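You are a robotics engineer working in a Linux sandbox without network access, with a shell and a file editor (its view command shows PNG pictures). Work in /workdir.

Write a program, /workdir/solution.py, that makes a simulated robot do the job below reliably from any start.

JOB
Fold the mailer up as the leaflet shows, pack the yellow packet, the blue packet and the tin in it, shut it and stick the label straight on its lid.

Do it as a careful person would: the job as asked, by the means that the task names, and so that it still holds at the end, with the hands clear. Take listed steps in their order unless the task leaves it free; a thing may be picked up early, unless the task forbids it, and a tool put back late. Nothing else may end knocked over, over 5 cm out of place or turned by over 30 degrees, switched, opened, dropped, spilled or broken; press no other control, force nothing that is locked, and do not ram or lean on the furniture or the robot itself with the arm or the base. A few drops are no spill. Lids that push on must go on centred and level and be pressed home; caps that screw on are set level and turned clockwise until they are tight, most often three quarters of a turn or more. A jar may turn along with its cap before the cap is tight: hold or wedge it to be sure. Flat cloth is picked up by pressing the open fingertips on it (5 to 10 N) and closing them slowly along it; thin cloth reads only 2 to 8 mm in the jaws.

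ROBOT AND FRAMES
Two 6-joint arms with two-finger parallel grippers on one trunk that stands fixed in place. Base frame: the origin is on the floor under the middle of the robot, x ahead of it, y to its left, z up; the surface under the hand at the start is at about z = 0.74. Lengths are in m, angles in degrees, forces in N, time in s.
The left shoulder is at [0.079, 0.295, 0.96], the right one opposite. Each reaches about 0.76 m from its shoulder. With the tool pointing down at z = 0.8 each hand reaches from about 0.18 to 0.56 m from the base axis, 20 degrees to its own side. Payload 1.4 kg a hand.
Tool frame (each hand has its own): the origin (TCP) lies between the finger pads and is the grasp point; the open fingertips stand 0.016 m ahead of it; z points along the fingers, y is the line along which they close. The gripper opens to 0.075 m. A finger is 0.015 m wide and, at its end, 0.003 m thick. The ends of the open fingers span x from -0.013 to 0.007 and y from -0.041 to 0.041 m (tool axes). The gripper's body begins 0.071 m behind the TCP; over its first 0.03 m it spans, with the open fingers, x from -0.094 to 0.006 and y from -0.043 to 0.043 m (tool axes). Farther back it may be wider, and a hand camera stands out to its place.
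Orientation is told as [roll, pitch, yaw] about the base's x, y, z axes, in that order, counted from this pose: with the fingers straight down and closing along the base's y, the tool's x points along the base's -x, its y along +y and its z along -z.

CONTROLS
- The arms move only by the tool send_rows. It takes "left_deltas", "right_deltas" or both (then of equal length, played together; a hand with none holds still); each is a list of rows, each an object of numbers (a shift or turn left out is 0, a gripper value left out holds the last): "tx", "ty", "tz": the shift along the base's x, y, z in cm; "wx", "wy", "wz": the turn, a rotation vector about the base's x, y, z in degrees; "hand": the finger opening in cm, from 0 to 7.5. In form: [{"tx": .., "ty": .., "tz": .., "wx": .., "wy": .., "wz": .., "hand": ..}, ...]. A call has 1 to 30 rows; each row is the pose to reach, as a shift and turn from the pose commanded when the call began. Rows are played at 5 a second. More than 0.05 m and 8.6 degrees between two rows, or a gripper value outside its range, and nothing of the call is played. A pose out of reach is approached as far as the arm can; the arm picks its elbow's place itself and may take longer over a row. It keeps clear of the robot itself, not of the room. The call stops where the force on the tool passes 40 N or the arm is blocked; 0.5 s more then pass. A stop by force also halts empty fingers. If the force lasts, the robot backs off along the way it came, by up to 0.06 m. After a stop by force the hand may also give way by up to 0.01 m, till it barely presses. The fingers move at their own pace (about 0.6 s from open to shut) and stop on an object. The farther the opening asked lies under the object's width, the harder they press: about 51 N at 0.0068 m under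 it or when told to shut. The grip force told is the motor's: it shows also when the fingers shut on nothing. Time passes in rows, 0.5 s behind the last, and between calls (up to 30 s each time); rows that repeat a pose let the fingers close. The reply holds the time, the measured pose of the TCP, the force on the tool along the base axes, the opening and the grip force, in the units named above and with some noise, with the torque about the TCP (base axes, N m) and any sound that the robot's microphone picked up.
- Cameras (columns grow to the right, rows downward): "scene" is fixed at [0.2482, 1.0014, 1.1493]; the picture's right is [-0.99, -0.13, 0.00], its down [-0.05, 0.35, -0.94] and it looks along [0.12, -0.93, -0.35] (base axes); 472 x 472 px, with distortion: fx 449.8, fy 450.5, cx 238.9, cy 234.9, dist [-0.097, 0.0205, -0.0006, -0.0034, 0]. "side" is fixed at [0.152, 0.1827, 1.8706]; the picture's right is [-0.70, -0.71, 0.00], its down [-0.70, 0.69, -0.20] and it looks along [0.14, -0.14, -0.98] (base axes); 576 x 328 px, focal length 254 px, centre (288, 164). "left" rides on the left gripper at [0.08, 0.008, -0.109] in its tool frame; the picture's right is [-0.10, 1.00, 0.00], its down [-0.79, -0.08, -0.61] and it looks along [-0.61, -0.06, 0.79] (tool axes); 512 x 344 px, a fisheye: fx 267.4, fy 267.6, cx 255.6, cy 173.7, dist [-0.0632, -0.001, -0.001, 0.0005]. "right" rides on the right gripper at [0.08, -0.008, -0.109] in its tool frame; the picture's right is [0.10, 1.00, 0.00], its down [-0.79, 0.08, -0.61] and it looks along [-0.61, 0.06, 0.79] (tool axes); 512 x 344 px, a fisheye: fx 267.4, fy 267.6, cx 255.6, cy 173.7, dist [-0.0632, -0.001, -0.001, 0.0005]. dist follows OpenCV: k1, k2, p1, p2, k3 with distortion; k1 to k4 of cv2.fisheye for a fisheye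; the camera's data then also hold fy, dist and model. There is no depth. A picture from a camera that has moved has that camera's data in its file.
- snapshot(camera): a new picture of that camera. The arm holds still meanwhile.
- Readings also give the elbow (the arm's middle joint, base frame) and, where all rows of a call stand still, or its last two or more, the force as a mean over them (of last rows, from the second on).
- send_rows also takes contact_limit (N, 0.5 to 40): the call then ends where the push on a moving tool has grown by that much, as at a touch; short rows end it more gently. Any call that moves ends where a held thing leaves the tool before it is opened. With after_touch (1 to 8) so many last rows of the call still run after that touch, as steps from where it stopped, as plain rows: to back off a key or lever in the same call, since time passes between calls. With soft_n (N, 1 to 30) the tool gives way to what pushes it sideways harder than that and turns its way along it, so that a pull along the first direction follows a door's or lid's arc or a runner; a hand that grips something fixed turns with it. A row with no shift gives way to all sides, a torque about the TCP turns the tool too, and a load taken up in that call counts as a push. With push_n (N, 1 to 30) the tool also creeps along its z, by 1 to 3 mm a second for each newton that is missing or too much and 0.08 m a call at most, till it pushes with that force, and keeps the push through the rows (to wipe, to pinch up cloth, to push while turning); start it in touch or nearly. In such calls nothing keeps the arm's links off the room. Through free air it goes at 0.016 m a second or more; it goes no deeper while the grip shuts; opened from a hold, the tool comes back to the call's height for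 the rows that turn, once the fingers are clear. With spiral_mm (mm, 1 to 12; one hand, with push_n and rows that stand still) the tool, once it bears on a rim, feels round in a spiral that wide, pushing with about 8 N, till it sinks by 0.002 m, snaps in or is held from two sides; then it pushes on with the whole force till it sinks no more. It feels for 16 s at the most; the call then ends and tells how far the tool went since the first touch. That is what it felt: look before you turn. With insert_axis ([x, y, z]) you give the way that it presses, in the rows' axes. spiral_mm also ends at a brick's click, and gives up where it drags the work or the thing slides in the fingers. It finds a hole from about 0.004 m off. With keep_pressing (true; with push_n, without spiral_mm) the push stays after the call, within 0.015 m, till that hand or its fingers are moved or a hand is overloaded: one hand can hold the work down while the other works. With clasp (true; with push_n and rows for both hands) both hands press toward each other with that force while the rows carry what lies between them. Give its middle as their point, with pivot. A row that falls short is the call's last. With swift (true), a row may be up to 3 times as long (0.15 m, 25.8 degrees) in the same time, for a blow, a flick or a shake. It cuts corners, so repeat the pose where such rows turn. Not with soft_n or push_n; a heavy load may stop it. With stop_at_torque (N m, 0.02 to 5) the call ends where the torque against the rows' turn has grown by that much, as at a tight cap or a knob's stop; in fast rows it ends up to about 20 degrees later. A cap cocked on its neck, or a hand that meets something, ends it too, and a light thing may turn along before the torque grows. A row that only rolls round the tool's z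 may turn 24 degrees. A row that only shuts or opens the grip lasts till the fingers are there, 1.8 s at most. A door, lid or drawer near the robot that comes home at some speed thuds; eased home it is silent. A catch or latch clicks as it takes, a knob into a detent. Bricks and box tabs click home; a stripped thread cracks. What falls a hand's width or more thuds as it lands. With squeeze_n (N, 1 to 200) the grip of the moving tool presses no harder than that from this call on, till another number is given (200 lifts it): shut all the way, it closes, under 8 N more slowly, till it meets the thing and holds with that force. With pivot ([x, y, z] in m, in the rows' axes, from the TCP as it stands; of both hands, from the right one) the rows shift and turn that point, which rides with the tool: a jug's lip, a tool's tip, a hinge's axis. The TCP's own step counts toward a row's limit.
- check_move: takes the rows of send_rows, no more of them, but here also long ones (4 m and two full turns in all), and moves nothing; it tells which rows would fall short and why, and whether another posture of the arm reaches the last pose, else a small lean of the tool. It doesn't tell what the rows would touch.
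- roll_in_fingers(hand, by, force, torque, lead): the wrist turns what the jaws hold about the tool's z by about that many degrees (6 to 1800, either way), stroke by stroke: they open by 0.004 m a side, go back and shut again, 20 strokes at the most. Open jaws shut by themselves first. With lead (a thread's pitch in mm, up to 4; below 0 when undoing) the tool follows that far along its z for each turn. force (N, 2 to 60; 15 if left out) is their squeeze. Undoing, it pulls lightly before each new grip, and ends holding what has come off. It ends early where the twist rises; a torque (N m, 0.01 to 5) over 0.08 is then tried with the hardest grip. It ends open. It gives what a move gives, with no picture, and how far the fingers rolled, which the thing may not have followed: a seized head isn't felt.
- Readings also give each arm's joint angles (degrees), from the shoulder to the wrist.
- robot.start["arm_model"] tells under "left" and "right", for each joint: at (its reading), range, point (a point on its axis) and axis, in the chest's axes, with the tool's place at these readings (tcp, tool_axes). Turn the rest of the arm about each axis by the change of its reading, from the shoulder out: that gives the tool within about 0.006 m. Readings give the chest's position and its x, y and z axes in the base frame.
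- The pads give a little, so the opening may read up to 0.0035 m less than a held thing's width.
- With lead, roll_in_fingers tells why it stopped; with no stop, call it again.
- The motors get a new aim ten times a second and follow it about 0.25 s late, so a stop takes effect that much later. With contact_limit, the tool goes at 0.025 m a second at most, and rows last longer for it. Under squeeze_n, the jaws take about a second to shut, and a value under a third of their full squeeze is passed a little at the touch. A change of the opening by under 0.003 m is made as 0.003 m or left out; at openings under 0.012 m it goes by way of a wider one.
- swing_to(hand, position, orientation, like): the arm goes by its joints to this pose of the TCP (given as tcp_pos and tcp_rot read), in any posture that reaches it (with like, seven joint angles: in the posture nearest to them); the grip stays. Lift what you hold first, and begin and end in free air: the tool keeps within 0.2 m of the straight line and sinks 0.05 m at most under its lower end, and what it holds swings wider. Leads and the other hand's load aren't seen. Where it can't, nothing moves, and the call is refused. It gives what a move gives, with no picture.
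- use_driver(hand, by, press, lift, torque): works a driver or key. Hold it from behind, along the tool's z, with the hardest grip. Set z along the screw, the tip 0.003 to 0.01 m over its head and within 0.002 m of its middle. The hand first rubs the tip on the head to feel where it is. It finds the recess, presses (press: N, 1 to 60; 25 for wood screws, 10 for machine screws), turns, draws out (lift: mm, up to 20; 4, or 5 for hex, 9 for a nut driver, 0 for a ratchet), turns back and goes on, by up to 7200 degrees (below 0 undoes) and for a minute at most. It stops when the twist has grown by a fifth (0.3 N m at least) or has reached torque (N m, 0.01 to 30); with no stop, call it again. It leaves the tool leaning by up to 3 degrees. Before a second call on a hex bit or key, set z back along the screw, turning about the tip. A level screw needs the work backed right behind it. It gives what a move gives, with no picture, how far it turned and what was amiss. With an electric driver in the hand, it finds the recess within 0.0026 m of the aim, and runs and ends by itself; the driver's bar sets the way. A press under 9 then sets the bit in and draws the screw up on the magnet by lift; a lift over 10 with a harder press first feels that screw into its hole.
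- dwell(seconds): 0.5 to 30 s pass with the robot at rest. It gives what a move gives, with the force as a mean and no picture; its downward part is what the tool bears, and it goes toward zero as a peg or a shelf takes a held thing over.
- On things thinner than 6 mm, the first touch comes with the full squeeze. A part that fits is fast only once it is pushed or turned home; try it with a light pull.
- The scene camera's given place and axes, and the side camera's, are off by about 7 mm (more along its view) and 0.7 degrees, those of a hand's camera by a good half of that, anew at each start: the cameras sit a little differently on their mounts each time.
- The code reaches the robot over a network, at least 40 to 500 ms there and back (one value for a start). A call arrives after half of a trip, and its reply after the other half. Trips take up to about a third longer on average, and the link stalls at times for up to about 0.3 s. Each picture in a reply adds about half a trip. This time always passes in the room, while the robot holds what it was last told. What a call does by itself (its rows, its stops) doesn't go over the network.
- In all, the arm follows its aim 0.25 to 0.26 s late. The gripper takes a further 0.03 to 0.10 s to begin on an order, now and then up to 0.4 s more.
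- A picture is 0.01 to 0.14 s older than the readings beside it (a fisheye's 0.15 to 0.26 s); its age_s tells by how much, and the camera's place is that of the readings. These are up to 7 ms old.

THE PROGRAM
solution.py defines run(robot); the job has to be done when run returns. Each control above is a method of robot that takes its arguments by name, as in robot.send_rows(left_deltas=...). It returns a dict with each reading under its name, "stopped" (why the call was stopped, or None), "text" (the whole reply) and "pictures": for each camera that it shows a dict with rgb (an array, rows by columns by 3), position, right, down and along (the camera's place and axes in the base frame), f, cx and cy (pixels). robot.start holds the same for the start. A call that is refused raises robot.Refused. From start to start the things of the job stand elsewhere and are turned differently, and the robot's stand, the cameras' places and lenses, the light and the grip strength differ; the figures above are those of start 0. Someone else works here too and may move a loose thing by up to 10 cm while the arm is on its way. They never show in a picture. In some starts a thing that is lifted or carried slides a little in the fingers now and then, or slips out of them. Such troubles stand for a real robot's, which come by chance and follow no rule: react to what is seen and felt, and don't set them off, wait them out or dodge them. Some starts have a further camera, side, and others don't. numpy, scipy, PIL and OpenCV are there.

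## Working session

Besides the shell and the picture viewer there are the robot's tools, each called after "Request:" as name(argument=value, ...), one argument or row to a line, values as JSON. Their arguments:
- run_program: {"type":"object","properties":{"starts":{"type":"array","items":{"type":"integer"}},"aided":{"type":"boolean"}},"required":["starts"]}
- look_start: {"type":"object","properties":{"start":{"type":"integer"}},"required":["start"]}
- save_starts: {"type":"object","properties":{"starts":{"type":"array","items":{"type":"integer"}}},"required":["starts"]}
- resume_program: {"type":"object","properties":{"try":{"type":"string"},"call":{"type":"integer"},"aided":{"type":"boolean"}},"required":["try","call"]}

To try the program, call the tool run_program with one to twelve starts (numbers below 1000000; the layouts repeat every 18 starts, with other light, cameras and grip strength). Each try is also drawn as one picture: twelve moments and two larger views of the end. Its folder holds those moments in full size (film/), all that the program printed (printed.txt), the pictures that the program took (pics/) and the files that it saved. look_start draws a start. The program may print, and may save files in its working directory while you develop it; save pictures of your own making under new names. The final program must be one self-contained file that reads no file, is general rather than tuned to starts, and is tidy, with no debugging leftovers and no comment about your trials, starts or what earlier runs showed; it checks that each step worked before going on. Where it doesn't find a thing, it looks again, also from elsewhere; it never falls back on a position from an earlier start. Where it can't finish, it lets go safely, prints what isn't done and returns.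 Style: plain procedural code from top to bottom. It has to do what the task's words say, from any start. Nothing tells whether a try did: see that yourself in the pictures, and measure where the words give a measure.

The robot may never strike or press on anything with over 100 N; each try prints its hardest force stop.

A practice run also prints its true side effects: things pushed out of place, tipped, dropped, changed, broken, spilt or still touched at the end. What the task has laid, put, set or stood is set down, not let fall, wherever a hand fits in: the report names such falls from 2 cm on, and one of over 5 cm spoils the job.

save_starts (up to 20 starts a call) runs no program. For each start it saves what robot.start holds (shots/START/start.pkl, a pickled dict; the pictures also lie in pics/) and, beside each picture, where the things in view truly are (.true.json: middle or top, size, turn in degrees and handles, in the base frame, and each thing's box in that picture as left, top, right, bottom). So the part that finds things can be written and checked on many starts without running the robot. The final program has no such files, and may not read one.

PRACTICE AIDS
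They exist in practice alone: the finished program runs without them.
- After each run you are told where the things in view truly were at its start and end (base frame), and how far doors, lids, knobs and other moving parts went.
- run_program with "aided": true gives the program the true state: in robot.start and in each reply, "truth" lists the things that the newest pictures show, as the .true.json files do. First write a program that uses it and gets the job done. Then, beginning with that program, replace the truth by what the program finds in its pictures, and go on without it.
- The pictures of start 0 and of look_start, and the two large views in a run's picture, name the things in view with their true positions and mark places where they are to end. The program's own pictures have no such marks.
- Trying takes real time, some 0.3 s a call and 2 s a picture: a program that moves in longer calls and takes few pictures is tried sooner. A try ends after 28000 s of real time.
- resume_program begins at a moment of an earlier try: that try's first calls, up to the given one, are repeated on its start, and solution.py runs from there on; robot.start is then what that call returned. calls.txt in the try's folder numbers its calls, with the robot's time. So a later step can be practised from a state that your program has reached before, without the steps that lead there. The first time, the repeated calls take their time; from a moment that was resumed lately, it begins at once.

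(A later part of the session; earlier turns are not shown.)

Request:
run_program(
  starts=[286,270,299,301,305,308,309,312,314,317],
  aided=true,
)

```text
start 286: the program ran to its end; ended at 1084 s after 652 calls; force stops 0; side effects: none; picture: runs/098_start286/film.png
truly, at the start (base frame, m): mailer middle [0.341, 0.116, 0.741], turned -55.0 degrees; packet middle [0.309, 0.427, 0.748], turned 106.0 degrees; mailer inside top [0.345, 0.118, 0.743], turned -55.0 degrees; packet middle [0.395, 0.484, 0.748], turned -99.0 degrees; tin middle [0.527, 0.416, 0.748], turned 35.0 degrees; label middle [0.425, -0.234, 0.815], turned -127.0 degrees; mailer front wall middle [0.267, 0.065, 0.741], turned to -0.0 degrees (shut 90.0, open 0.0); mailer right front ear middle [0.331, -0.027, 0.741], turned to -0.0 degrees (shut 90.0, open 0.0); mailer right outer wall middle [0.414, 0.011, 0.741], turned to -0.0 degrees (shut 90.0, open 0.0); mailer right wall top middle [0.436, -0.022, 0.741], turned to 0.0 degrees (shut 90.0, open 0.0); mailer left front ear middle [0.205, 0.157, 0.741], turned to -0.0 degrees (shut 90.0, open 0.0); mailer right inner wall middle [0.459, -0.054, 0.741], turned to 0.0 degrees (shut 90.0, open 0.0); mailer back wall middle [0.416, 0.167, 0.741], turned to -0.0 degrees (shut 90.0, open 0.0); mailer right back ear middle [0.478, 0.075, 0.741], turned to 0.0 degrees (shut 90.0, open 0.0); mailer left outer wall middle [0.269, 0.221, 0.741], turned to -0.0 degrees (shut 90.0, open 0.0); mailer left inner wall middle [0.224, 0.286, 0.741], turned to 0.0 degrees (shut 90.0, open 0.0)
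truly, at the end (base frame, m): mailer middle [0.439, -0.031, 0.741], turned -80.0 degrees; packet middle [0.432, -0.032, 0.751], turned -78.0 degrees; packet middle [0.431, -0.03, 0.767], turned 102.0 degrees; tin middle [0.429, -0.031, 0.783], turned -79.0 degrees; label middle [0.445, -0.043, 0.814], turned -80.0 degrees; label feeder middle [0.456, -0.257, 0.777], turned -127.0 degrees; mailer right wall top middle [0.454, -0.117, 0.815], turned to 88.6 degrees (shut 90.0, open 0.0); mailer right front ear middle [0.424, -0.122, 0.777], turned to 89.5 degrees (shut 90.0, open 0.0); mailer right outer wall middle [0.454, -0.12, 0.778], turned to 89.6 degrees (shut 90.0, open 0.0); mailer right inner wall middle [0.453, -0.113, 0.779], turned to 90.8 degrees (shut 90.0, open 0.0); mailer right lid wing middle [0.454, -0.106, 0.785], turned to 96.3 degrees (shut 90.0, open 0.0); mailer front wall middle [0.385, -0.04, 0.778], turned to 89.3 degrees (shut 90.0, open 0.0); mailer tuck flap middle [0.388, -0.04, 0.777], turned to 88.2 degrees (shut 90.0, open 0.0); mailer lid middle [0.439, -0.031, 0.812], turned to 91.5 degrees (shut 90.0, open 0.0); mailer left wall top middle [0.424, 0.056, 0.815], turned to 88.6 degrees (shut 90.0, open 0.0)
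truly, parts that move: mailer front wall turns from 90 (shut) to 0 (open) degrees: -0 at the start, -0 to 141.2 on the way, 89.3 at the end; mailer right front ear turns from 90 (shut) to 0 (open) degrees: -0 at the start, -11 to 166.1 on the way, 89.5 at the end; mailer right outer wall turns from 90 (shut) to 0 (open) degrees: -0 at the start, -0.3 to 90.4 on the way, 89.6 at the end; mailer right wall top turns from 90 (shut) to 0 (open) degrees: 0 at the start, 0 to 93.9 on the way, 88.6 at the end; mailer left front ear turns from 90 (shut) to 0 (open) degrees: -0 at the start, -11 to 166.9 on the way, 89.5 at the end; mailer right inner wall turns from 90 (shut) to 0 (open) degrees: 0 at the start, 0 to 112.6 on the way, 90.8 at the end; mailer back wall turns from 90 (shut) to 0 (open) degrees: -0 at the start, -0.1 to 140.4 on the way, 91 at the end; mailer right back ear turns from 90 (shut) to 0 (open) degrees: 0 at the start, -8.6 to 166.5 on the way, 89.5 at the end
['The mailer is folded, packed, shut and labelled.'] t 1083.2

start 270: the program ran to its end; ended at 1002 s after 607 calls; force stops 0; side effects: none; picture: runs/098_start270/film.png
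truly, at the start (base frame, m): mailer middle [0.37, -0.065, 0.741], turned -26.0 degrees; packet middle [0.37, 0.46, 0.748], turned -127.0 degrees; mailer inside top [0.372, -0.061, 0.743], turned -26.0 degrees; packet middle [0.317, 0.224, 0.748], turned 11.0 degrees; tin middle [0.525, 0.387, 0.748], turned 108.0 degrees; label middle [0.346, -0.384, 0.815], turned -119.0 degrees; mailer front wall middle [0.331, -0.145, 0.741], turned to 0.0 degrees (shut 90.0, open 0.0); mailer left front ear middle [0.231, -0.095, 0.741], turned to -0.0 degrees (shut 90.0, open 0.0); mailer left lid wing middle [0.354, 0.143, 0.741], turned to 0.0 degrees (shut 90.0, open 0.0); mailer left outer wall middle [0.256, -0.008, 0.741], turned to -0.0 degrees (shut 90.0, open 0.0); mailer tuck flap middle [0.487, 0.173, 0.741], turned to -0.0 degrees (shut 90.0, open 0.0); mailer back wall middle [0.41, 0.017, 0.741], turned to -0.0 degrees (shut 90.0, open 0.0); mailer right front ear middle [0.431, -0.194, 0.741], turned to -0.0 degrees (shut 90.0, open 0.0); mailer left wall top middle [0.22, 0.009, 0.741], turned to -0.0 degrees (shut 90.0, open 0.0); mailer right outer wall middle [0.485, -0.121, 0.741], turned to -0.0 degrees (shut 90.0, open 0.0); mailer left back ear middle [0.31, 0.065, 0.741], turned to 0.0 degrees (shut 90.0, open 0.0)
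truly, at the end (base frame, m): mailer middle [0.459, -0.052, 0.741], turned -81.0 degrees; packet middle [0.458, -0.045, 0.751], turned 99.0 degrees; mailer inside top [0.463, -0.051, 0.743], turned -81.0 degrees; packet middle [0.455, -0.047, 0.767], turned -80.0 degrees; tin middle [0.454, -0.047, 0.783], turned -79.0 degrees; label middle [0.462, -0.071, 0.814], turned -81.0 degrees; label feeder middle [0.379, -0.402, 0.777], turned -119.0 degrees; mailer right wall top middle [0.473, -0.139, 0.815], turned to 85.4 degrees (shut 90.0, open 0.0); mailer right outer wall middle [0.474, -0.142, 0.778], turned to 89.6 degrees (shut 90.0, open 0.0); mailer right inner wall middle [0.472, -0.135, 0.779], turned to 94.0 degrees (shut 90.0, open 0.0); mailer right lid wing middle [0.473, -0.126, 0.785], turned to 98.1 degrees (shut 90.0, open 0.0); mailer right back ear middle [0.502, -0.134, 0.776], turned to 89.5 degrees (shut 90.0, open 0.0); mailer front wall middle [0.406, -0.06, 0.778], turned to 89.3 degrees (shut 90.0, open 0.0); mailer tuck flap middle [0.409, -0.06, 0.777], turned to 88.2 degrees (shut 90.0, open 0.0); mailer lid middle [0.46, -0.052, 0.812], turned to 91.5 degrees (shut 90.0, open 0.0); mailer left wall top middle [0.446, 0.035, 0.815], turned to 81.4 degrees (shut 90.0, open 0.0)
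truly, parts that move: mailer front wall turns from 90 (shut) to 0 (open) degrees: 0 at the start, 0 to 140.7 on the way, 89.3 at the end; mailer left front ear turns from 90 (shut) to 0 (open) degrees: -0 at the start, -10.9 to 165.9 on the way, 89.5 at the end; mailer left lid wing turns from 90 (shut) to 0 (open) degrees: 0 at the start, -0.9 to 154.6 on the way, 89.2 at the end; mailer left outer wall turns from 90 (shut) to 0 (open) degrees: -0 at the start, -0.2 to 90.4 on the way, 89.7 at the end; mailer tuck flap turns from 90 (shut) to 0 (open) degrees: -0 at the start, -0 to 142.2 on the way, 88.2 at the end; mailer back wall turns from 90 (shut) to 0 (open) degrees: -0 at the start, -0 to 140.9 on the way, 91 at the end; mailer right front ear turns from 90 (shut) to 0 (open) degrees: -0 at the start, -10.9 to 166 on the way, 89.5 at the end; mailer left wall top turns from 90 (shut) to 0 (open) degrees: -0 at the start, -0 to 98.6 on the way, 81.4 at the end
['The mailer is folded, packed, shut and labelled.'] t 1001.4

start 299: the program ran to its end; ended at 1129 s after 669 calls; force stops 0; side effects: none; picture: runs/098_start299/film.png
truly, at the start (base frame, m): mailer middle [0.533, -0.013, 0.741], turned 61.0 degrees; packet middle [0.494, 0.351, 0.748], turned 68.0 degrees; mailer inside top [0.53, -0.011, 0.743], turned 61.0 degrees; packet middle [0.715, 0.333, 0.748], turned 73.0 degrees; tin middle [0.676, 0.488, 0.748], turned 86.0 degrees; label middle [0.467, -0.322, 0.815], turned -115.0 degrees; mailer left lid wing middle [0.325, -0.019, 0.741], turned to 0.0 degrees (shut 90.0, open 0.0); mailer right lid wing middle [0.429, 0.167, 0.741], turned to 0.0 degrees (shut 90.0, open 0.0); mailer tuck flap middle [0.302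, 0.116, 0.741], turned to -0.0 degrees (shut 90.0, open 0.0); mailer left back ear middle [0.401, -0.067, 0.741], turned to 0.0 degrees (shut 90.0, open 0.0); mailer lid middle [0.377, 0.075, 0.741], turned to -0.0 degrees (shut 90.0, open 0.0); mailer right back ear middle [0.51, 0.128, 0.741], turned to 0.0 degrees (shut 90.0, open 0.0); mailer back wall middle [0.454, 0.031, 0.741], turned to -0.0 degrees (shut 90.0, open 0.0); mailer left wall top middle [0.452, -0.159, 0.741], turned to 0.0 degrees (shut 90.0, open 0.0); mailer left outer wall middle [0.471, -0.124, 0.741], turned to -0.0 degrees (shut 90.0, open 0.0); mailer left inner wall middle [0.433, -0.193, 0.741], turned to 0.0 degrees (shut 90.0, open 0.0)
truly, at the end (base frame, m): mailer middle [0.426, -0.066, 0.741], turned -84.0 degrees; packet middle [0.422, -0.061, 0.751], turned -81.0 degrees; mailer inside top [0.43, -0.065, 0.743], turned -84.0 degrees; packet middle [0.424, -0.066, 0.767], turned -81.0 degrees; tin middle [0.42, -0.063, 0.783], turned -80.0 degrees; label middle [0.427, -0.078, 0.814], turned -83.0 degrees; label feeder middle [0.502, -0.338, 0.777], turned -115.0 degrees; mailer right wall top middle [0.436, -0.153, 0.815], turned to 89.4 degrees (shut 90.0, open 0.0); mailer right front ear middle [0.406, -0.156, 0.777], turned to 89.5 degrees (shut 90.0, open 0.0); mailer right outer wall middle [0.436, -0.156, 0.778], turned to 89.6 degrees (shut 90.0, open 0.0); mailer right inner wall middle [0.435, -0.149, 0.779], turned to 90.0 degrees (shut 90.0, open 0.0); mailer right lid wing middle [0.437, -0.142, 0.785], turned to 94.3 degrees (shut 90.0, open 0.0); mailer right back ear middle [0.465, -0.149, 0.776], turned to 89.5 degrees (shut 90.0, open 0.0); mailer front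 wall middle [0.372, -0.072, 0.778], turned to 89.3 degrees (shut 90.0, open 0.0); mailer tuck flap middle [0.375, -0.071, 0.777], turned to 88.2 degrees (shut 90.0, open 0.0); mailer lid middle [0.426, -0.066, 0.812], turned to 91.5 degrees (shut 90.0, open 0.0)
truly, parts that move: mailer left lid wing turns from 90 (shut) to 0 (open) degrees: 0 at the start, -0.7 to 160.8 on the way, 91.8 at the end; mailer right lid wing turns from 90 (shut) to 0 (open) degrees: 0 at the start, 0 to 165.4 on the way, 94.3 at the end; mailer tuck flap turns from 90 (shut) to 0 (open) degrees: -0 at the start, -0 to 141.9 on the way, 88.2 at the end; mailer left back ear turns from 90 (shut) to 0 (open) degrees: 0 at the start, -7.9 to 163.4 on the way, 89.5 at the end; mailer lid turns from 90 (shut) to 0 (open) degrees: -0 at the start, -50.7 to 91.5 on the way, 91.5 at the end; mailer right back ear turns from 90 (shut) to 0 (open) degrees: 0 at the start, -7.9 to 161 on the way, 89.5 at the end; mailer back wall turns from 90 (shut) to 0 (open) degrees: -0 at the start, -0 to 140.1 on the way, 91 at the end; mailer left wall top turns from 90 (shut) to 0 (open) degrees: 0 at the start, 0 to 99.3 on the way, 87.5 at the end
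['The mailer is folded, packed, shut and labelled.'] t 1128.6

start 301: the program ran to its end; ended at 1056 s after 625 calls; force stops 0; side effects: none; picture: runs/098_start301/film.png
truly, at the start (base frame, m): mailer middle [0.481, 0.046, 0.741], turned -42.0 degrees; packet middle [0.34, 0.412, 0.748], turned 53.0 degrees; mailer inside top [0.484, 0.049, 0.743], turned -42.0 degrees; packet middle [0.449, 0.465, 0.748], turned -72.0 degrees; tin middle [0.644, 0.401, 0.748], turned -127.0 degrees; label middle [0.399, -0.279, 0.815], turned -112.0 degrees; mailer left inner wall middle [0.329, 0.186, 0.741], turned to 0.0 degrees (shut 90.0, open 0.0); label feeder middle [0.435, -0.293, 0.777], turned -112.0 degrees; mailer left wall top middle [0.358, 0.159, 0.741], turned to 0.0 degrees (shut 90.0, open 0.0); mailer left outer wall middle [0.387, 0.132, 0.741], turned to -0.0 degrees (shut 90.0, open 0.0); mailer left back ear middle [0.459, 0.187, 0.741], turned to 0.0 degrees (shut 90.0, open 0.0); mailer left lid wing middle [0.523, 0.25, 0.741], turned to 0.0 degrees (shut 90.0, open 0.0); mailer left front ear middle [0.339, 0.056, 0.741], turned to -0.0 degrees (shut 90.0, open 0.0); mailer back wall middle [0.542, 0.113, 0.741], turned to -0.0 degrees (shut 90.0, open 0.0); mailer lid middle [0.602, 0.179, 0.741], turned to -0.0 degrees (shut 90.0, open 0.0); mailer front wall middle [0.42, -0.02, 0.741], turned to 0.0 degrees (shut 90.0, open 0.0)
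truly, at the end (base frame, m): mailer middle [0.444, -0.058, 0.741], turned -82.0 degrees; packet middle [0.44, -0.061, 0.751], turned -80.0 degrees; mailer inside top [0.448, -0.057, 0.743], turned -82.0 degrees; packet middle [0.439, -0.058, 0.767], turned 101.0 degrees; tin middle [0.437, -0.059, 0.783], turned 101.0 degrees; label middle [0.444, -0.076, 0.814], turned -82.0 degrees; label feeder middle [0.435, -0.293, 0.777], turned -112.0 degrees; mailer right wall top middle [0.456, -0.144, 0.815], turned to 88.8 degrees (shut 90.0, open 0.0); mailer right front ear middle [0.426, -0.149, 0.777], turned to 89.5 degrees (shut 90.0, open 0.0); mailer right outer wall middle [0.457, -0.148, 0.778], turned to 89.6 degrees (shut 90.0, open 0.0); mailer right inner wall middle [0.456, -0.141, 0.779], turned to 90.6 degrees (shut 90.0, open 0.0); mailer right lid wing middle [0.457, -0.134, 0.785], turned to 95.2 degrees (shut 90.0, open 0.0); mailer right back ear middle [0.485, -0.14, 0.776], turned to 89.5 degrees (shut 90.0, open 0.0); mailer front wall middle [0.39, -0.065, 0.778], turned to 89.3 degrees (shut 90.0, open 0.0); mailer tuck flap middle [0.393, -0.065, 0.777], turned to 88.2 degrees (shut 90.0, open 0.0); mailer lid middle [0.444, -0.058, 0.812], turned to 91.5 degrees (shut 90.0, open 0.0)
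truly, parts that move: mailer left inner wall turns from 90 (shut) to 0 (open) degrees: 0 at the start, 0 to 112.1 on the way, 91.3 at the end; mailer left wall top turns from 90 (shut) to 0 (open) degrees: 0 at the start, 0 to 98.2 on the way, 88.1 at the end; mailer left outer wall turns from 90 (shut) to 0 (open) degrees: -0 at the start, -0.1 to 90.3 on the way, 89.6 at the end; mailer left back ear turns from 90 (shut) to 0 (open) degrees: 0 at the start, -7.5 to 158.6 on the way, 89.5 at the end; mailer left lid wing turns from 90 (shut) to 0 (open) degrees: 0 at the start, -0.6 to 165.1 on the way, 94.3 at the end; mailer left front ear turns from 90 (shut) to 0 (open) degrees: -0 at the start, -8.3 to 166.1 on the way, 89.5 at the end; mailer back wall turns from 90 (shut) to 0 (open) degrees: -0 at the start, -0 to 139.9 on the way, 91 at the end; mailer lid turns from 90 (shut) to 0 (open) degrees: -0 at the start, -49.4 to 91.5 on the way, 91.5 at the end
['The mailer is folded, packed, shut and labelled.'] t 1055.8

start 305: the program ran to its end; ended at 1030 s after 610 calls; force stops 0; side effects: none; picture: runs/098_start305/film.png
truly, at the start (base frame, m): mailer middle [0.535, 0.04, 0.741], turned 66.0 degrees; packet middle [0.366, 0.504, 0.748], turned 88.0 degrees; mailer inside top [0.531, 0.042, 0.743], turned 66.0 degrees; packet middle [0.497, 0.53, 0.748], turned 57.0 degrees; tin middle [0.667, 0.393, 0.748], turned 80.0 degrees; label middle [0.531, -0.322, 0.815], turned -107.0 degrees; mailer left lid wing middle [0.328, 0.016, 0.741], turned to 0.0 degrees (shut 90.0, open 0.0); mailer left back ear middle [0.408, -0.025, 0.741], turned to 0.0 degrees (shut 90.0, open 0.0); mailer tuck flap middle [0.293, 0.148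, 0.741], turned to -0.0 degrees (shut 90.0, open 0.0); mailer lid middle [0.371, 0.114, 0.741], turned to -0.0 degrees (shut 90.0, open 0.0); mailer back wall middle [0.452, 0.077, 0.741], turned to -0.0 degrees (shut 90.0, open 0.0); mailer right lid wing middle [0.415, 0.21, 0.741], turned to 0.0 degrees (shut 90.0, open 0.0); mailer left outer wall middle [0.483, -0.076, 0.741], turned to -0.0 degrees (shut 90.0, open 0.0); mailer left wall top middle [0.466, -0.113, 0.741], turned to 0.0 degrees (shut 90.0, open 0.0); mailer left inner wall middle [0.45, -0.148, 0.741], turned to 0.0 degrees (shut 90.0, open 0.0); mailer right back ear middle [0.499, 0.178, 0.741], turned to 0.0 degrees (shut 90.0, open 0.0)
truly, at the end (base frame, m): mailer middle [0.404, -0.068, 0.741], turned -83.0 degrees; packet middle [0.406, -0.067, 0.751], turned -79.0 degrees; mailer inside top [0.408, -0.068, 0.743], turned -83.0 degrees; packet middle [0.408, -0.069, 0.767], turned -80.0 degrees; tin middle [0.41, -0.066, 0.783], turned -79.0 degrees; label middle [0.406, -0.084, 0.814], turned -84.0 degrees; mailer right wall top middle [0.415, -0.156, 0.815], turned to 89.2 degrees (shut 90.0, open 0.0); mailer right front ear middle [0.385, -0.159, 0.777], turned to 89.5 degrees (shut 90.0, open 0.0); mailer right outer wall middle [0.415, -0.159, 0.778], turned to 89.6 degrees (shut 90.0, open 0.0); label feeder middle [0.568, -0.333, 0.777], turned -107.0 degrees; mailer right inner wall middle [0.414, -0.152, 0.779], turned to 90.2 degrees (shut 90.0, open 0.0); mailer right lid wing middle [0.416, -0.146, 0.785], turned to 93.3 degrees (shut 90.0, open 0.0); mailer right back ear middle [0.444, -0.152, 0.776], turned to 89.5 degrees (shut 90.0, open 0.0); mailer front wall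 middle [0.35, -0.075, 0.778], turned to 89.3 degrees (shut 90.0, open 0.0); mailer tuck flap middle [0.353, -0.075, 0.777], turned to 88.2 degrees (shut 90.0, open 0.0); mailer lid middle [0.404, -0.068, 0.812], turned to 91.5 degrees (shut 90.0, open 0.0)
truly, parts that move: mailer left lid wing turns from 90 (shut) to 0 (open) degrees: 0 at the start, -0.8 to 159.6 on the way, 91.3 at the end; mailer left back ear turns from 90 (shut) to 0 (open) degrees: 0 at the start, -7 to 163.1 on the way, 89.5 at the end; mailer tuck flap turns from 90 (shut) to 0 (open) degrees: -0 at the start, -0.1 to 138.7 on the way, 88.2 at the end; mailer lid turns from 90 (shut) to 0 (open) degrees: -0 at the start, -50.3 to 91.5 on the way, 91.5 at the end; mailer back wall turns from 90 (shut) to 0 (open) degrees: -0 at the start, -0.1 to 139.6 on the way, 91 at the end; mailer right lid wing turns from 90 (shut) to 0 (open) degrees: 0 at the start, 0 to 163.4 on the way, 93.3 at the end; mailer left outer wall turns from 90 (shut) to 0 (open) degrees: -0 at the start, -0.2 to 90.4 on the way, 89.6 at the end; mailer left wall top turns from 90 (shut) to 0 (open) degrees: 0 at the start, 0 to 99.3 on the way, 87.7 at the end
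['The mailer is folded, packed, shut and labelled.'] t 1029.9

start 308: the program ran to its end; ended at 1041 s after 649 calls; force stops 0; side effects: none; picture: runs/098_start308/film.png
truly, at the start (base frame, m): mailer middle [0.485, -0.043, 0.741], turned 144.0 degrees; packet middle [0.451, 0.376, 0.748], turned -130.0 degrees; mailer inside top [0.483, -0.046, 0.743], turned 144.0 degrees; packet middle [0.408, 0.208, 0.748], turned 30.0 degrees; tin middle [0.603, 0.389, 0.748], turned 175.0 degrees; label middle [0.405, -0.336, 0.815], turned -126.0 degrees; mailer right lid wing middle [0.294, -0.127, 0.741], turned to 0.0 degrees (shut 90.0, open 0.0); mailer right back ear middle [0.342, -0.051, 0.741], turned to 0.0 degrees (shut 90.0, open 0.0); mailer lid middle [0.381, -0.189, 0.741], turned to -0.0 degrees (shut 90.0, open 0.0); mailer back wall middle [0.432, -0.117, 0.741], turned to -0.0 degrees (shut 90.0, open 0.0); mailer right outer wall middle [0.381, 0.031, 0.741], turned to -0.0 degrees (shut 90.0, open 0.0); mailer right wall top middle [0.349, 0.054, 0.741], turned to 0.0 degrees (shut 90.0, open 0.0); mailer tuck flap middle [0.331, -0.258, 0.741], turned to -0.0 degrees (shut 90.0, open 0.0); mailer right inner wall middle [0.317, 0.077, 0.741], turned to 0.0 degrees (shut 90.0, open 0.0); mailer left lid wing middle [0.468, -0.251, 0.741], turned to 0.0 degrees (shut 90.0, open 0.0); mailer left back ear middle [0.524, -0.18, 0.741], turned to 0.0 degrees (shut 90.0, open 0.0)
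truly, at the end (base frame, m): mailer middle [0.443, -0.057, 0.741], turned -81.0 degrees; packet middle [0.441, -0.052, 0.751], turned 101.0 degrees; mailer inside top [0.447, -0.057, 0.743], turned -81.0 degrees; packet middle [0.435, -0.051, 0.767], turned -79.0 degrees; tin middle [0.436, -0.053, 0.783], turned 101.0 degrees; label middle [0.446, -0.072, 0.814], turned -81.0 degrees; label feeder middle [0.436, -0.358, 0.777], turned -126.0 degrees; mailer right wall top middle [0.457, -0.144, 0.815], turned to 90.1 degrees (shut 90.0, open 0.0); mailer right front ear middle [0.427, -0.149, 0.777], turned to 89.5 degrees (shut 90.0, open 0.0); mailer right outer wall middle [0.458, -0.147, 0.778], turned to 89.6 degrees (shut 90.0, open 0.0); mailer right inner wall middle [0.457, -0.14, 0.779], turned to 89.4 degrees (shut 90.0, open 0.0); mailer right lid wing middle [0.458, -0.132, 0.785], turned to 96.9 degrees (shut 90.0, open 0.0); mailer right back ear middle [0.486, -0.139, 0.776], turned to 89.5 degrees (shut 90.0, open 0.0); mailer front wall middle [0.39, -0.066, 0.778], turned to 89.3 degrees (shut 90.0, open 0.0); mailer tuck flap middle [0.393, -0.066, 0.777], turned to 88.2 degrees (shut 90.0, open 0.0); mailer lid middle [0.444, -0.057, 0.812], turned to 91.5 degrees (shut 90.0, open 0.0)
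truly, parts that move: mailer right lid wing turns from 90 (shut) to 0 (open) degrees: 0 at the start, 0 to 170.3 on the way, 96.9 at the end; mailer right back ear turns from 90 (shut) to 0 (open) degrees: 0 at the start, -9.8 to 160.9 on the way, 89.5 at the end; mailer lid turns from 90 (shut) to 0 (open) degrees: -0 at the start, -50.2 to 91.5 on the way, 91.5 at the end; mailer back wall turns from 90 (shut) to 0 (open) degrees: -0 at the start, -0 to 141 on the way, 91 at the end; mailer right outer wall turns from 90 (shut) to 0 (open) degrees: -0 at the start, -0.2 to 90.4 on the way, 89.6 at the end; mailer right wall top turns from 90 (shut) to 0 (open) degrees: 0 at the start, 0 to 95.5 on the way, 90.1 at the end; mailer tuck flap turns from 90 (shut) to 0 (open) degrees: -0 at the start, -0 to 141.8 on the way, 88.2 at the end; mailer right inner wall turns from 90 (shut) to 0 (open) degrees: 0 at the start, 0 to 110.4 on the way, 89.4 at the end
['The mailer is folded, packed, shut and labelled.'] t 1040.7

start 309: the program ran to its end; ended at 1069 s after 652 calls; force stops 1, the hardest at 40 N; side effects: none; picture: runs/098_start309/film.png
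truly, at the start (base frame, m): mailer middle [0.441, -0.024, 0.741], turned -92.0 degrees; packet middle [0.436, 0.342, 0.748], turned -122.0 degrees; mailer inside top [0.445, -0.024, 0.743], turned -92.0 degrees; packet middle [0.651, 0.35, 0.748], turned 132.0 degrees; tin middle [0.702, 0.217, 0.748], turned -32.0 degrees; label middle [0.467, -0.389, 0.815], turned -78.0 degrees; label feeder middle [0.504, -0.381, 0.777], turned -78.0 degrees; mailer right inner wall middle [0.433, -0.231, 0.741], turned to 0.0 degrees (shut 90.0, open 0.0); mailer right wall top middle [0.434, -0.191, 0.741], turned to 0.0 degrees (shut 90.0, open 0.0); mailer right front ear middle [0.347, -0.132, 0.741], turned to -0.0 degrees (shut 90.0, open 0.0); mailer left inner wall middle [0.448, 0.182, 0.741], turned to 0.0 degrees (shut 90.0, open 0.0); mailer right outer wall middle [0.436, -0.152, 0.741], turned to -0.0 degrees (shut 90.0, open 0.0); mailer left wall top middle [0.447, 0.143, 0.741], turned to 0.0 degrees (shut 90.0, open 0.0)
truly, at the end (base frame, m): mailer middle [0.469, -0.082, 0.741], turned -75.0 degrees; packet middle [0.471, -0.086, 0.751], turned 106.0 degrees; mailer inside top [0.473, -0.081, 0.743], turned -75.0 degrees; packet middle [0.474, -0.084, 0.767], turned 104.0 degrees; tin middle [0.472, -0.086, 0.783], turned -75.0 degrees; label middle [0.471, -0.099, 0.814], turned -77.0 degrees; label feeder middle [0.504, -0.381, 0.777], turned -78.0 degrees; mailer right front ear middle [0.462, -0.174, 0.777], turned to 89.5 degrees (shut 90.0, open 0.0); mailer right wall top middle [0.491, -0.167, 0.815], turned to 89.8 degrees (shut 90.0, open 0.0); mailer right outer wall middle [0.492, -0.17, 0.778], turned to 89.6 degrees (shut 90.0,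 open 0.0); mailer right inner wall middle [0.49, -0.163, 0.779], turned to 89.7 degrees (shut 90.0, open 0.0); mailer right lid wing middle [0.49, -0.155, 0.785], turned to 97.1 degrees (shut 90.0, open 0.0); mailer right back ear middle [0.52, -0.159, 0.776], turned to 89.5 degrees (shut 90.0, open 0.0); mailer front wall middle [0.417, -0.096, 0.778], turned to 89.3 degrees (shut 90.0, open 0.0); mailer tuck flap middle [0.42, -0.095, 0.777], turned to 88.2 degrees (shut 90.0, open 0.0); mailer lid middle [0.47, -0.082, 0.812], turned to 91.5 degrees (shut 90.0, open 0.0)
truly, parts that move: mailer right inner wall turns from 90 (shut) to 0 (open) degrees: 0 at the start, 0 to 110.3 on the way, 89.7 at the end; mailer right wall top turns from 90 (shut) to 0 (open) degrees: 0 at the start, 0 to 96.6 on the way, 89.8 at the end; mailer right front ear turns from 90 (shut) to 0 (open) degrees: -0 at the start, -17 to 164.9 on the way, 89.5 at the end; mailer left inner wall turns from 90 (shut) to 0 (open) degrees: 0 at the start, 0 to 107 on the way, 91.3 at the end; mailer right outer wall turns from 90 (shut) to 0 (open) degrees: -0 at the start, -0.2 to 90.4 on the way, 89.6 at the end; mailer left wall top turns from 90 (shut) to 0 (open) degrees: 0 at the start, 0 to 99.1 on the way, 88.1 at the end; mailer left front ear turns from 90 (shut) to 0 (open) degrees: -0 at the start, -17 to 163.7 on the way, 89.5 at the end; mailer left outer wall turns from 90 (shut) to 0 (open) degrees: -0 at the start, -0.4 to 90.3 on the way, 89.6 at the end
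['The mailer is folded, packed, shut and labelled.'] t 1068.8

start 312: the program ran to its end; ended at 1121 s after 628 calls; force stops 0; side effects: none; picture: runs/098_start312/film.png
truly, at the start (base frame, m): mailer middle [0.408, -0.07, 0.741], turned -80.0 degrees; packet middle [0.383, 0.315, 0.748], turned 112.0 degrees; mailer inside top [0.412, -0.07, 0.743], turned -80.0 degrees; packet middle [0.492, 0.282, 0.748], turned -97.0 degrees; tin middle [0.547, 0.143, 0.748], turned -142.0 degrees; label middle [0.513, -0.341, 0.815], turned -91.0 degrees; mailer front wall middle [0.319, -0.086, 0.741], turned to -0.0 degrees (shut 90.0, open 0.0); mailer left inner wall middle [0.373, 0.133, 0.741], turned to 0.0 degrees (shut 90.0, open 0.0); mailer right front ear middle [0.339, -0.195, 0.741], turned to -0.0 degrees (shut 90.0, open 0.0); mailer left wall top middle [0.38, 0.095, 0.741], turned to 0.0 degrees (shut 90.0, open 0.0); mailer left front ear middle [0.301, 0.024, 0.741], turned to -0.0 degrees (shut 90.0, open 0.0); mailer right outer wall middle [0.43, -0.196, 0.741], turned to -0.0 degrees (shut 90.0, open 0.0); mailer left outer wall middle [0.386, 0.055, 0.741], turned to -0.0 degrees (shut 90.0, open 0.0); mailer right wall top middle [0.437, -0.235, 0.741], turned to 0.0 degrees (shut 90.0, open 0.0); mailer left back ear middle [0.477, 0.055, 0.741], turned to 0.0 degrees (shut 90.0, open 0.0); mailer back wall middle [0.498, -0.055, 0.741], turned to -0.0 degrees (shut 90.0, open 0.0)
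truly, at the end (base frame, m): mailer middle [0.442, -0.068, 0.741], turned -83.0 degrees; packet middle [0.442, -0.063, 0.751], turned 97.0 degrees; mailer inside top [0.446, -0.067, 0.743], turned -83.0 degrees; packet middle [0.442, -0.064, 0.767], turned 96.0 degrees; label middle [0.445, -0.085, 0.814], turned -84.0 degrees; label feeder middle [0.551, -0.342, 0.777], turned -91.0 degrees; mailer right wall top middle [0.453, -0.155, 0.815], turned to 89.3 degrees (shut 90.0, open 0.0); mailer right front ear middle [0.423, -0.159, 0.777], turned to 89.5 degrees (shut 90.0, open 0.0); mailer right outer wall middle [0.454, -0.158, 0.778], turned to 89.6 degrees (shut 90.0, open 0.0); mailer right inner wall middle [0.453, -0.151, 0.779], turned to 90.1 degrees (shut 90.0, open 0.0); mailer right lid wing middle [0.454, -0.144, 0.785], turned to 96.6 degrees (shut 90.0, open 0.0); mailer right back ear middle [0.482, -0.151, 0.776], turned to 89.5 degrees (shut 90.0, open 0.0); mailer front wall middle [0.388, -0.075, 0.778], turned to 89.3 degrees (shut 90.0, open 0.0); mailer tuck flap middle [0.391, -0.074, 0.777], turned to 88.1 degrees (shut 90.0, open 0.0); mailer lid middle [0.443, -0.068, 0.812], turned to 91.5 degrees (shut 90.0, open 0.0); mailer left wall top middle [0.432, 0.019, 0.815], turned to 88.3 degrees (shut 90.0, open 0.0)
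truly, parts that move: mailer front wall turns from 90 (shut) to 0 (open) degrees: -0 at the start, -0 to 141.9 on the way, 89.3 at the end; mailer left inner wall turns from 90 (shut) to 0 (open) degrees: 0 at the start, 0 to 107.2 on the way, 91.1 at the end; mailer right front ear turns from 90 (shut) to 0 (open) degrees: -0 at the start, -11.3 to 166.2 on the way, 89.5 at the end; mailer left wall top turns from 90 (shut) to 0 (open) degrees: 0 at the start, 0 to 99.2 on the way, 88.3 at the end; mailer left front ear turns from 90 (shut) to 0 (open) degrees: -0 at the start, -11.3 to 166 on the way, 89.5 at the end; mailer right outer wall turns from 90 (shut) to 0 (open) degrees: -0 at the start, -0.2 to 90.5 on the way, 89.6 at the end; mailer left outer wall turns from 90 (shut) to 0 (open) degrees: -0 at the start, -0.2 to 90.4 on the way, 89.6 at the end; mailer right wall top turns from 90 (shut) to 0 (open) degrees: 0 at the start, -0.1 to 94.3 on the way, 89.3 at the end
['The mailer is folded, packed, shut and labelled.'] t 1119.7

start 314: the program ran to its end; ended at 1319 s after 677 calls; force stops 0; side effects: none; picture: runs/098_start314/film.png
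truly, at the start (base frame, m): mailer middle [0.429, 0.017, 0.741], turned -66.0 degrees; packet middle [0.655, 0.414, 0.748], turned -53.0 degrees; mailer inside top [0.433, 0.019, 0.743], turned -66.0 degrees; packet middle [0.39, 0.353, 0.748], turned 107.0 degrees; tin middle [0.636, 0.297, 0.748], turned -7.0 degrees; label middle [0.315, -0.349, 0.815], turned -78.0 degrees; label feeder middle [0.352, -0.341, 0.777], turned -78.0 degrees; mailer left inner wall middle [0.346, 0.206, 0.741], turned to 0.0 degrees (shut 90.0, open 0.0); mailer left wall top middle [0.362, 0.17, 0.741], turned to 0.0 degrees (shut 90.0, open 0.0); mailer left outer wall middle [0.378, 0.134, 0.741], turned to -0.0 degrees (shut 90.0, open 0.0); mailer left front ear middle [0.303, 0.083, 0.741], turned to -0.0 degrees (shut 90.0, open 0.0); mailer left back ear middle [0.466, 0.155, 0.741], turned to 0.0 degrees (shut 90.0, open 0.0); mailer left lid wing middle [0.55, 0.186, 0.741], turned to 0.0 degrees (shut 90.0, open 0.0); mailer front wall middle [0.347, -0.019, 0.741], turned to -0.0 degrees (shut 90.0, open 0.0); mailer back wall middle [0.512, 0.053, 0.741], turned to -0.0 degrees (shut 90.0, open 0.0); mailer right inner wall middle [0.512, -0.172, 0.741], turned to 0.0 degrees (shut 90.0, open 0.0)
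truly, at the end (base frame, m): mailer middle [0.464, -0.045, 0.741], turned -70.0 degrees; packet middle [0.461, -0.042, 0.751], turned -68.0 degrees; mailer inside top [0.468, -0.043, 0.743], turned -70.0 degrees; tin middle [0.461, -0.042, 0.783], turned -68.0 degrees; label middle [0.469, -0.056, 0.814], turned -70.0 degrees; label feeder middle [0.352, -0.341, 0.777], turned -78.0 degrees; mailer right front ear middle [0.465, -0.137, 0.777], turned to 89.5 degrees (shut 90.0, open 0.0); mailer right wall top middle [0.494, -0.127, 0.815], turned to 89.8 degrees (shut 90.0, open 0.0); mailer right outer wall middle [0.495, -0.13, 0.778], turned to 89.6 degrees (shut 90.0, open 0.0); mailer right inner wall middle [0.492, -0.124, 0.779], turned to 89.6 degrees (shut 90.0, open 0.0); mailer right lid wing middle [0.491, -0.115, 0.786], turned to 99.2 degrees (shut 90.0, open 0.0); mailer front wall middle [0.413, -0.063, 0.778], turned to 89.3 degrees (shut 90.0, open 0.0); mailer right back ear middle [0.521, -0.117, 0.776], turned to 89.5 degrees (shut 90.0, open 0.0); mailer tuck flap middle [0.416, -0.062, 0.777], turned to 88.2 degrees (shut 90.0, open 0.0); mailer lid middle [0.464, -0.045, 0.812], turned to 91.5 degrees (shut 90.0, open 0.0); mailer left wall top middle [0.434, 0.038, 0.815], turned to 88.7 degrees (shut 90.0, open 0.0)
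truly, parts that move: mailer left inner wall turns from 90 (shut) to 0 (open) degrees: 0 at the start, 0 to 103 on the way, 90.7 at the end; mailer left wall top turns from 90 (shut) to 0 (open) degrees: 0 at the start, 0 to 99.2 on the way, 88.7 at the end; mailer left outer wall turns from 90 (shut) to 0 (open) degrees: -0 at the start, -0.2 to 90.4 on the way, 89.6 at the end; mailer left front ear turns from 90 (shut) to 0 (open) degrees: -0 at the start, -12.3 to 166.2 on the way, 89.5 at the end; mailer left back ear turns from 90 (shut) to 0 (open) degrees: 0 at the start, -9.1 to 165.6 on the way, 89.5 at the end; mailer left lid wing turns from 90 (shut) to 0 (open) degrees: 0 at the start, -1.3 to 159 on the way, 91.4 at the end; mailer front wall turns from 90 (shut) to 0 (open) degrees: -0 at the start, -0 to 141.8 on the way, 89.3 at the end; mailer back wall turns from 90 (shut) to 0 (open) degrees: -0 at the start, -0 to 140.7 on the way, 91 at the end
['The mailer is folded, packed, shut and labelled.'] t 1317.8

start 317: the program ran to its end; ended at 1318 s after 679 calls; force stops 0; side effects: none; picture: runs/098_start317/film.png
truly, at the start (base frame, m): mailer middle [0.533, -0.013, 0.741], turned 61.0 degrees; packet middle [0.494, 0.351, 0.748], turned 68.0 degrees; mailer inside top [0.53, -0.011, 0.743], turned 61.0 degrees; packet middle [0.715, 0.333, 0.748], turned 73.0 degrees; tin middle [0.676, 0.487, 0.748], turned 86.0 degrees; label middle [0.467, -0.322, 0.815], turned -115.0 degrees; mailer left lid wing middle [0.325, -0.019, 0.741], turned to 0.0 degrees (shut 90.0, open 0.0); mailer left back ear middle [0.401, -0.067, 0.741], turned to 0.0 degrees (shut 90.0, open 0.0); mailer lid middle [0.377, 0.074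, 0.741], turned to -0.0 degrees (shut 90.0, open 0.0); mailer tuck flap middle [0.302, 0.116, 0.741], turned to -0.0 degrees (shut 90.0, open 0.0); mailer back wall middle [0.454, 0.031, 0.741], turned to -0.0 degrees (shut 90.0, open 0.0); mailer left wall top middle [0.452, -0.159, 0.741], turned to 0.0 degrees (shut 90.0, open 0.0); mailer left outer wall middle [0.471, -0.124, 0.741], turned to -0.0 degrees (shut 90.0, open 0.0); mailer left inner wall middle [0.433, -0.193, 0.741], turned to 0.0 degrees (shut 90.0, open 0.0); mailer right lid wing middle [0.429, 0.167, 0.741], turned to 0.0 degrees (shut 90.0, open 0.0); mailer right back ear middle [0.51, 0.128, 0.741], turned to 0.0 degrees (shut 90.0, open 0.0)
truly, at the end (base frame, m): mailer middle [0.434, -0.063, 0.741], turned -84.0 degrees; packet middle [0.427, -0.06, 0.751], turned -81.0 degrees; mailer inside top [0.438, -0.063, 0.743], turned -84.0 degrees; packet middle [0.426, -0.06, 0.767], turned -81.0 degrees; tin middle [0.425, -0.06, 0.783], turned -81.0 degrees; label middle [0.432, -0.076, 0.814], turned -84.0 degrees; label feeder middle [0.502, -0.339, 0.777], turned -115.0 degrees; mailer right wall top middle [0.443, -0.15, 0.815], turned to 89.2 degrees (shut 90.0, open 0.0); mailer right front ear middle [0.413, -0.153, 0.777], turned to 89.5 degrees (shut 90.0, open 0.0); mailer right outer wall middle [0.444, -0.154, 0.778], turned to 89.6 degrees (shut 90.0, open 0.0); mailer right inner wall middle [0.443, -0.146, 0.779], turned to 90.3 degrees (shut 90.0, open 0.0); mailer right lid wing middle [0.444, -0.14, 0.785], turned to 94.1 degrees (shut 90.0, open 0.0); mailer right back ear middle [0.473, -0.147, 0.776], turned to 89.5 degrees (shut 90.0, open 0.0); mailer front wall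 middle [0.38, -0.069, 0.778], turned to 89.3 degrees (shut 90.0, open 0.0); mailer tuck flap middle [0.383, -0.069, 0.777], turned to 88.2 degrees (shut 90.0, open 0.0); mailer lid middle [0.434, -0.063, 0.812], turned to 91.5 degrees (shut 90.0, open 0.0)
truly, parts that move: mailer left lid wing turns from 90 (shut) to 0 (open) degrees: 0 at the start, -0.9 to 164.7 on the way, 93.3 at the end; mailer left back ear turns from 90 (shut) to 0 (open) degrees: 0 at the start, -8.8 to 163.8 on the way, 89.5 at the end; mailer lid turns from 90 (shut) to 0 (open) degrees: -0 at the start, -49.3 to 91.5 on the way, 91.5 at the end; mailer tuck flap turns from 90 (shut) to 0 (open) degrees: -0 at the start, -0 to 139.8 on the way, 88.2 at the end; mailer back wall turns from 90 (shut) to 0 (open) degrees: -0 at the start, -0 to 140.5 on the way, 91 at the end; mailer left wall top turns from 90 (shut) to 0 (open) degrees: 0 at the start, 0 to 98.9 on the way, 87.9 at the end; mailer left outer wall turns from 90 (shut) to 0 (open) degrees: -0 at the start, -0.4 to 90.4 on the way, 89.6 at the end; mailer left inner wall turns from 90 (shut) to 0 (open) degrees: 0 at the start, 0 to 111.6 on the way, 91.5 at the end
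['The mailer is folded, packed, shut and labelled.'] t 1316.7
```

```bash
cd /workdir
for s in 286 270 299 301 305 308 309 312 314 317; do echo -n "$s "; grep "^L3" runs/098_start$s/log.txt | awk '{printf "%s:%s B%s L%s | ",substr($2,1,3),$5,$9,$11}'; grep "DBG inside" runs/098_start$s/log.txt | awk '{printf "%.2f ",$NF}'; echo; done; grep -E "DBG again|DBG stop|wide search|anchored" runs/098_start*/log.txt | sed 's/runs.098_start//; s/.log.txt//' | cut -c1-110; grep -E "^(pinched|eased|press [0-9]|off t[0-9]+ w2|!! heard|CK (rside|fold_sides|lean|pack|fold_flaps|shut))" runs/098_start270/log.txt | cut -c1-100
```

```text
286 lai:-20,10 B0 L12,88 | tac:-22,8 B-1 L12,86 | ope:-21,8 B-3 L17,89 | dow:-22,11 B-3 L17,89 | dow:-21,1 B-3 L18,88 | pee:-56,2 B9 L4,74 | lif:-68,37 B9 L4,74 | 0.21 0.16 0.17 
270 lai:-21,9 B0 L7,88 | tac:-22,6 B-1 L7,86 | ope:-22,6 B1 L10,88 | dow:-22,11 B1 L11,88 | dow:-21,2 B1 L12,88 | pee:-58,3 B9 L-0,75 | lif:-68,38 B9 L-0,75 | 0.13 0.17 0.15 
299 lai:-23,11 B0 L7,89 | tac:-24,7 B-1 L8,86 | ope:-23,8 B-1 L11,96 | dow:-23,10 B-1 L14,99 | dow:-23,1 B-1 L13,88 | pee:-57,2 B6 L-0,75 | lif:-66,39 B6 L-0,75 | 0.20 0.19 0.17 
301 lai:-21,9 B0 L5,88 | tac:-22,6 B-1 L5,86 | ope:-21,5 B0 L10,88 | dow:-20,10 B0 L11,88 | dow:-21,0 B0 L11,88 | pee:-58,2 B7 L-3,74 | lif:-67,38 B7 L-3,74 | 0.21 0.15 0.17 
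305 lai:-21,12 B0 L7,90 | tac:-22,7 B0 L7,86 | ope:-22,7 B-1 L11,88 | dow:-23,9 B-1 L13,89 | dow:-21,2 B-1 L13,88 | pee:-56,3 B8 L0,75 | lif:-69,38 B8 L0,75 | 0.21 0.19 0.16 
308 lai:-21,12 B0 L8,89 | tac:-22,8 B0 L8,86 | ope:-22,8 B0 L12,88 | dow:-24,7 B0 L12,88 | dow:-23,1 B0 L13,88 | pee:-55,3 B10 L1,74 | lif:-65,39 B9 L1,74 | 0.15 0.19 0.17 
309 lai:-22,10 B0 L5,88 | tac:-23,7 B-1 L5,86 | ope:-23,8 B0 L10,88 | dow:-22,11 B1 L11,88 | dow:-22,3 B0 L11,88 | pee:-58,4 B8 L-2,74 | lif:-68,38 B8 L-2,74 | 0.17 0.18 0.16 
312 lai:-21,12 B0 L8,89 | tac:-22,8 B0 L8,86 | ope:-20,8 B0 L13,88 | dow:-24,11 B0 L12,90 | dow:-22,2 B0 L14,88 | pee:-56,3 B9 L1,74 | lif:-67,39 B8 L1,74 | 0.13 0.16 0.16 
314 lai:-21,11 B0 L8,88 | tac:-23,7 B-1 L8,86 | ope:-22,8 B2 L10,88 | dow:-23,8 B1 L12,88 | dow:-28,1 B3 L8,87 | pee:-61,3 B12 L1,75 | lif:-67,38 B12 L1,75 | 0.19 0.18 0.15 
317 lai:-22,9 B0 L4,89 | tac:-23,5 B-1 L4,86 | ope:-24,7 B-2 L8,88 | dow:-23,10 B-2 L11,88 | dow:-23,0 B-2 L11,88 | pee:-60,2 B7 L-2,74 | lif:-67,37 B7 L-2,74 | 0.20 0.21 0.15 
286:#DBG again the front wall could not be raised ()
299:#DBG wide search
299:#DBG wide search
309:#DBG stop [] stopped in row 3 (left hand): the force on the tool passed its limit at 40 N (the readings ar
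309:#DBG anchored left [0. 0. 0.]
309:#DBG anchored right [0. 0. 0.]
314:#DBG stop [] stopped in row 6 (left hand): the held thing left the tool; the commanded pose is now the mea
314:#DBG anchored left [0. 0. 0.]
314:#DBG anchored right [0. 0. 0.]
317:#DBG stop [] stopped in row 8 (left hand): the held thing left the tool; the commanded pose is now the mea
317:#DBG anchored left [0. 0. 0.]
317:#DBG anchored right [0. 0. 0.]
pinched t446 w8.4 89.9 74.1 106.1 X84.7 z2.5 F-0,-0,2 e1,-4,-4 |424 174 -80 t0
eased t448 w9.1 90.3 74.9 105.2 X84.6 z2.4 F2,-4,3 e1,-5,2 |426 174 -79 t0
!! heard: click, click
press 10 t450 w9.5 90.3 80.0 100.3 X84.7 z1.8 F3,-5,12 e-0,-6,-1 |426 174 -79 t0
press 18 t452 w9.1 90.1 82.7 97.6 X84.6 z1.5 F0,-3,19 e-1,-7,-4 |426 174 -79 t0
press 18 t454 w20.1 89.7 87.9 92.5 X84.7 z1.0 F-0,-2,16 e-5,-7,-4 |426 174 -79 t0
press 23 t456 w20.5 89.7 90.6 89.7 X84.6 z0.6 F1,-3,23 e-5,-7,-6 |426 174 -79 t0
off t459 w24.3 89.6 90.5 88.9 X83.4 z0.7 F-1,0,-0 e-1,2,3 |426 174 -79 t0
CK rside 273
pinched t562 w8.7 90.3 69.4 110.7 X84.7 z3.0 F-2,-4,5 e-1,-3,-1 |443 120 -90 t3
!! heard: click, click
eased t565 w10.3 90.3 79.6 100.7 X84.7 z1.8 F-3,-7,8 e-1,-4,3 |452 120 -91 t3
press 10 t567 w9.9 90.3 79.6 100.6 X84.6 z1.8 F-2,-3,10 e-1,-3,-3 |452 121 -91 t3
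press 18 t569 w9.9 90.3 79.8 100.4 X84.6 z1.8 F-1,-2,16 e0,-4,-4 |452 121 -91 t3
press 18 t571 w20.1 90.1 80.3 99.1 X83.5 z1.8 F-1,-2,16 e3,-4,-5 |452 122 -92 t3
press 23 t573 w20.1 89.9 80.3 99.1 X83.5 z1.8 F-1,-3,22 e3,-4,-5 |452 122 -92 t3
off t575 w23.9 89.7 80.5 98.8 X83.4 z1.8 F0,-1,1 e2,-1,-2 |452 122 -92 t3
CK fold_sides 356
CK lean 366
CK pack 436
CK fold_flaps 492
CK shut 521
```

```bash
cd /workdir; sed -n '/^def seat_tabs/,/^def lift_flap/p' src/d_fold.py | head -48; awk '/CK lrolled/{p=1} p' runs/098_start270/log.txt | grep -E "wt=|^CK" | cut -c1-100 | awk '{print $1,$2,$3,$4; for(i=1;i<=NF;i++) if($i~/wt=/) printf "%s ",$i}' | tr '\n' '|' | cut -c1-1500
```

```text
def seat_tabs(hand):
    """Pinch the inner wall's foot over its slots, then press the wall home with the palm while the jaws let go."""
    sg, clicks = SIDE[hand], S["clicks"]
    use_tip(hand, PALM)
    for tilt, squeeze, needed in ((0, 5, 2), (3, 8, 2), (0, 12, 1), (3, 4, 1), (6, 8, 1)):
        R = turn((0, 1, 0), -tilt * sg) @ astride(hand, 0, 40)
        above = at((87.5 * sg, -40, 86), R, PALM)
        go(hand, above, 30, step=0.012, squeeze_n=200)
        go(hand, (above, -2 * UP), 0, rest=6)
        s2(hand, "pinched")  #DBG
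        locate()
        T = at((tip_place(hand)[0], -39, 79), R, PALM)
        go(hand, T, squeeze_n=squeeze, step=0.003)
        s2(hand, "eased")  #DBG
        for load, opening in ((10, 0), (18, 0), (18, 20), (23, 20)):
            go(hand, (T, pushing(-0.16 * load * sg, 0.08 * load, -load)), opening, rest=4)
            s2(hand, "press %d" % load)  #DBG
        go(hand, T, 24, squeeze_n=200)
        s2(hand, "off")  #DBG
        if S["clicks"] >= clicks + needed:
            S["angles"].update(front=88, back=89)
            return use_tip(hand)
    raise Failed(f"the {hand} wall's tabs did not go home")


def keep_lid(holder):
    """Take the lid again if it has got away."""
    if not holds_card(holder):
        let_go(holder, OPEN, 70)
        stand_by(holder)
        find_mailer("back", "lid")
        hold_lid(holder)


def lift_flap(hand):
CK lrolled 332 |side l t584 -90,3,45|lwt=81 CK fold_sides 356 |leant r t595 43,118,113|lwt=81 CK lean 366 |picked l t619 -462,-54,5|rwt=86 packed l t644 -268,4,74|lwt=81 rwt=86 picked l t659 -424,110,3|rwt=86 set l t678 3,2,25|lwt=81 packed l t685 -269,2,74|lwt=81 rwt=86 picked l t699 -447,27,4|rwt=86 set l t718 3,2,38|lwt=81 rwt=86 packed l t724 -269,5,76|lwt=81 rwt=86 CK pack 436 |round l t735 -65,78,120|lwt=81 gripped l t739 -65,54,128|lwt=81 tuck 15 6.0 r|lwt=81 tuck 35 3.9 r|lwt=81 tuck 55 4.1 r|lwt=81 tuck 55 6.5 r|lwt=81 tuck 75 6.2 r|lwt=81 rwt=86 tuck 95 2.3 r|lwt=81 rwt=86 tuck 117 2.0 r|lwt=81 rwt=86 tuck 140 2.7 r|lwt=81 rwt=86 tucked r t763 161,9,215|lwt=81 wing r t774 38,40,137|lwt=81 rwt=86 winged r t778 151,9,127|lwt=81 rwt=86 front r t785 29,-57,49|rwt=86 lwt=81 wing l t805 -39,59,134|rwt=86 lwt=81 winged l t809 -156,10,126|rwt=86 lwt=81 CK fold_flaps 492 |over l t820 -9,29,152|rwt=86 lwt=81 shut 5 l t821|lwt=81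 rwt=86 shut 22 l t823|lwt=81 rwt=86 shut 40 l t826|lwt=81 rwt=86 shut 52 l t827|lwt=81 rwt=86 shut 65 l t829|lwt=81 rwt=86 shut 66 l t831|lwt=81 rwt=86 shut 70 l t832|lwt=81 rwt=86 shut 80 l t836|lwt=81 rwt=86 pressed l t838 -12,-53,70|lwt=81 rwt=86 home l t850 -5,-37,73|lwt=81 CK shut 521 |CK pushed 533 |CK label_mailer 607 |
```

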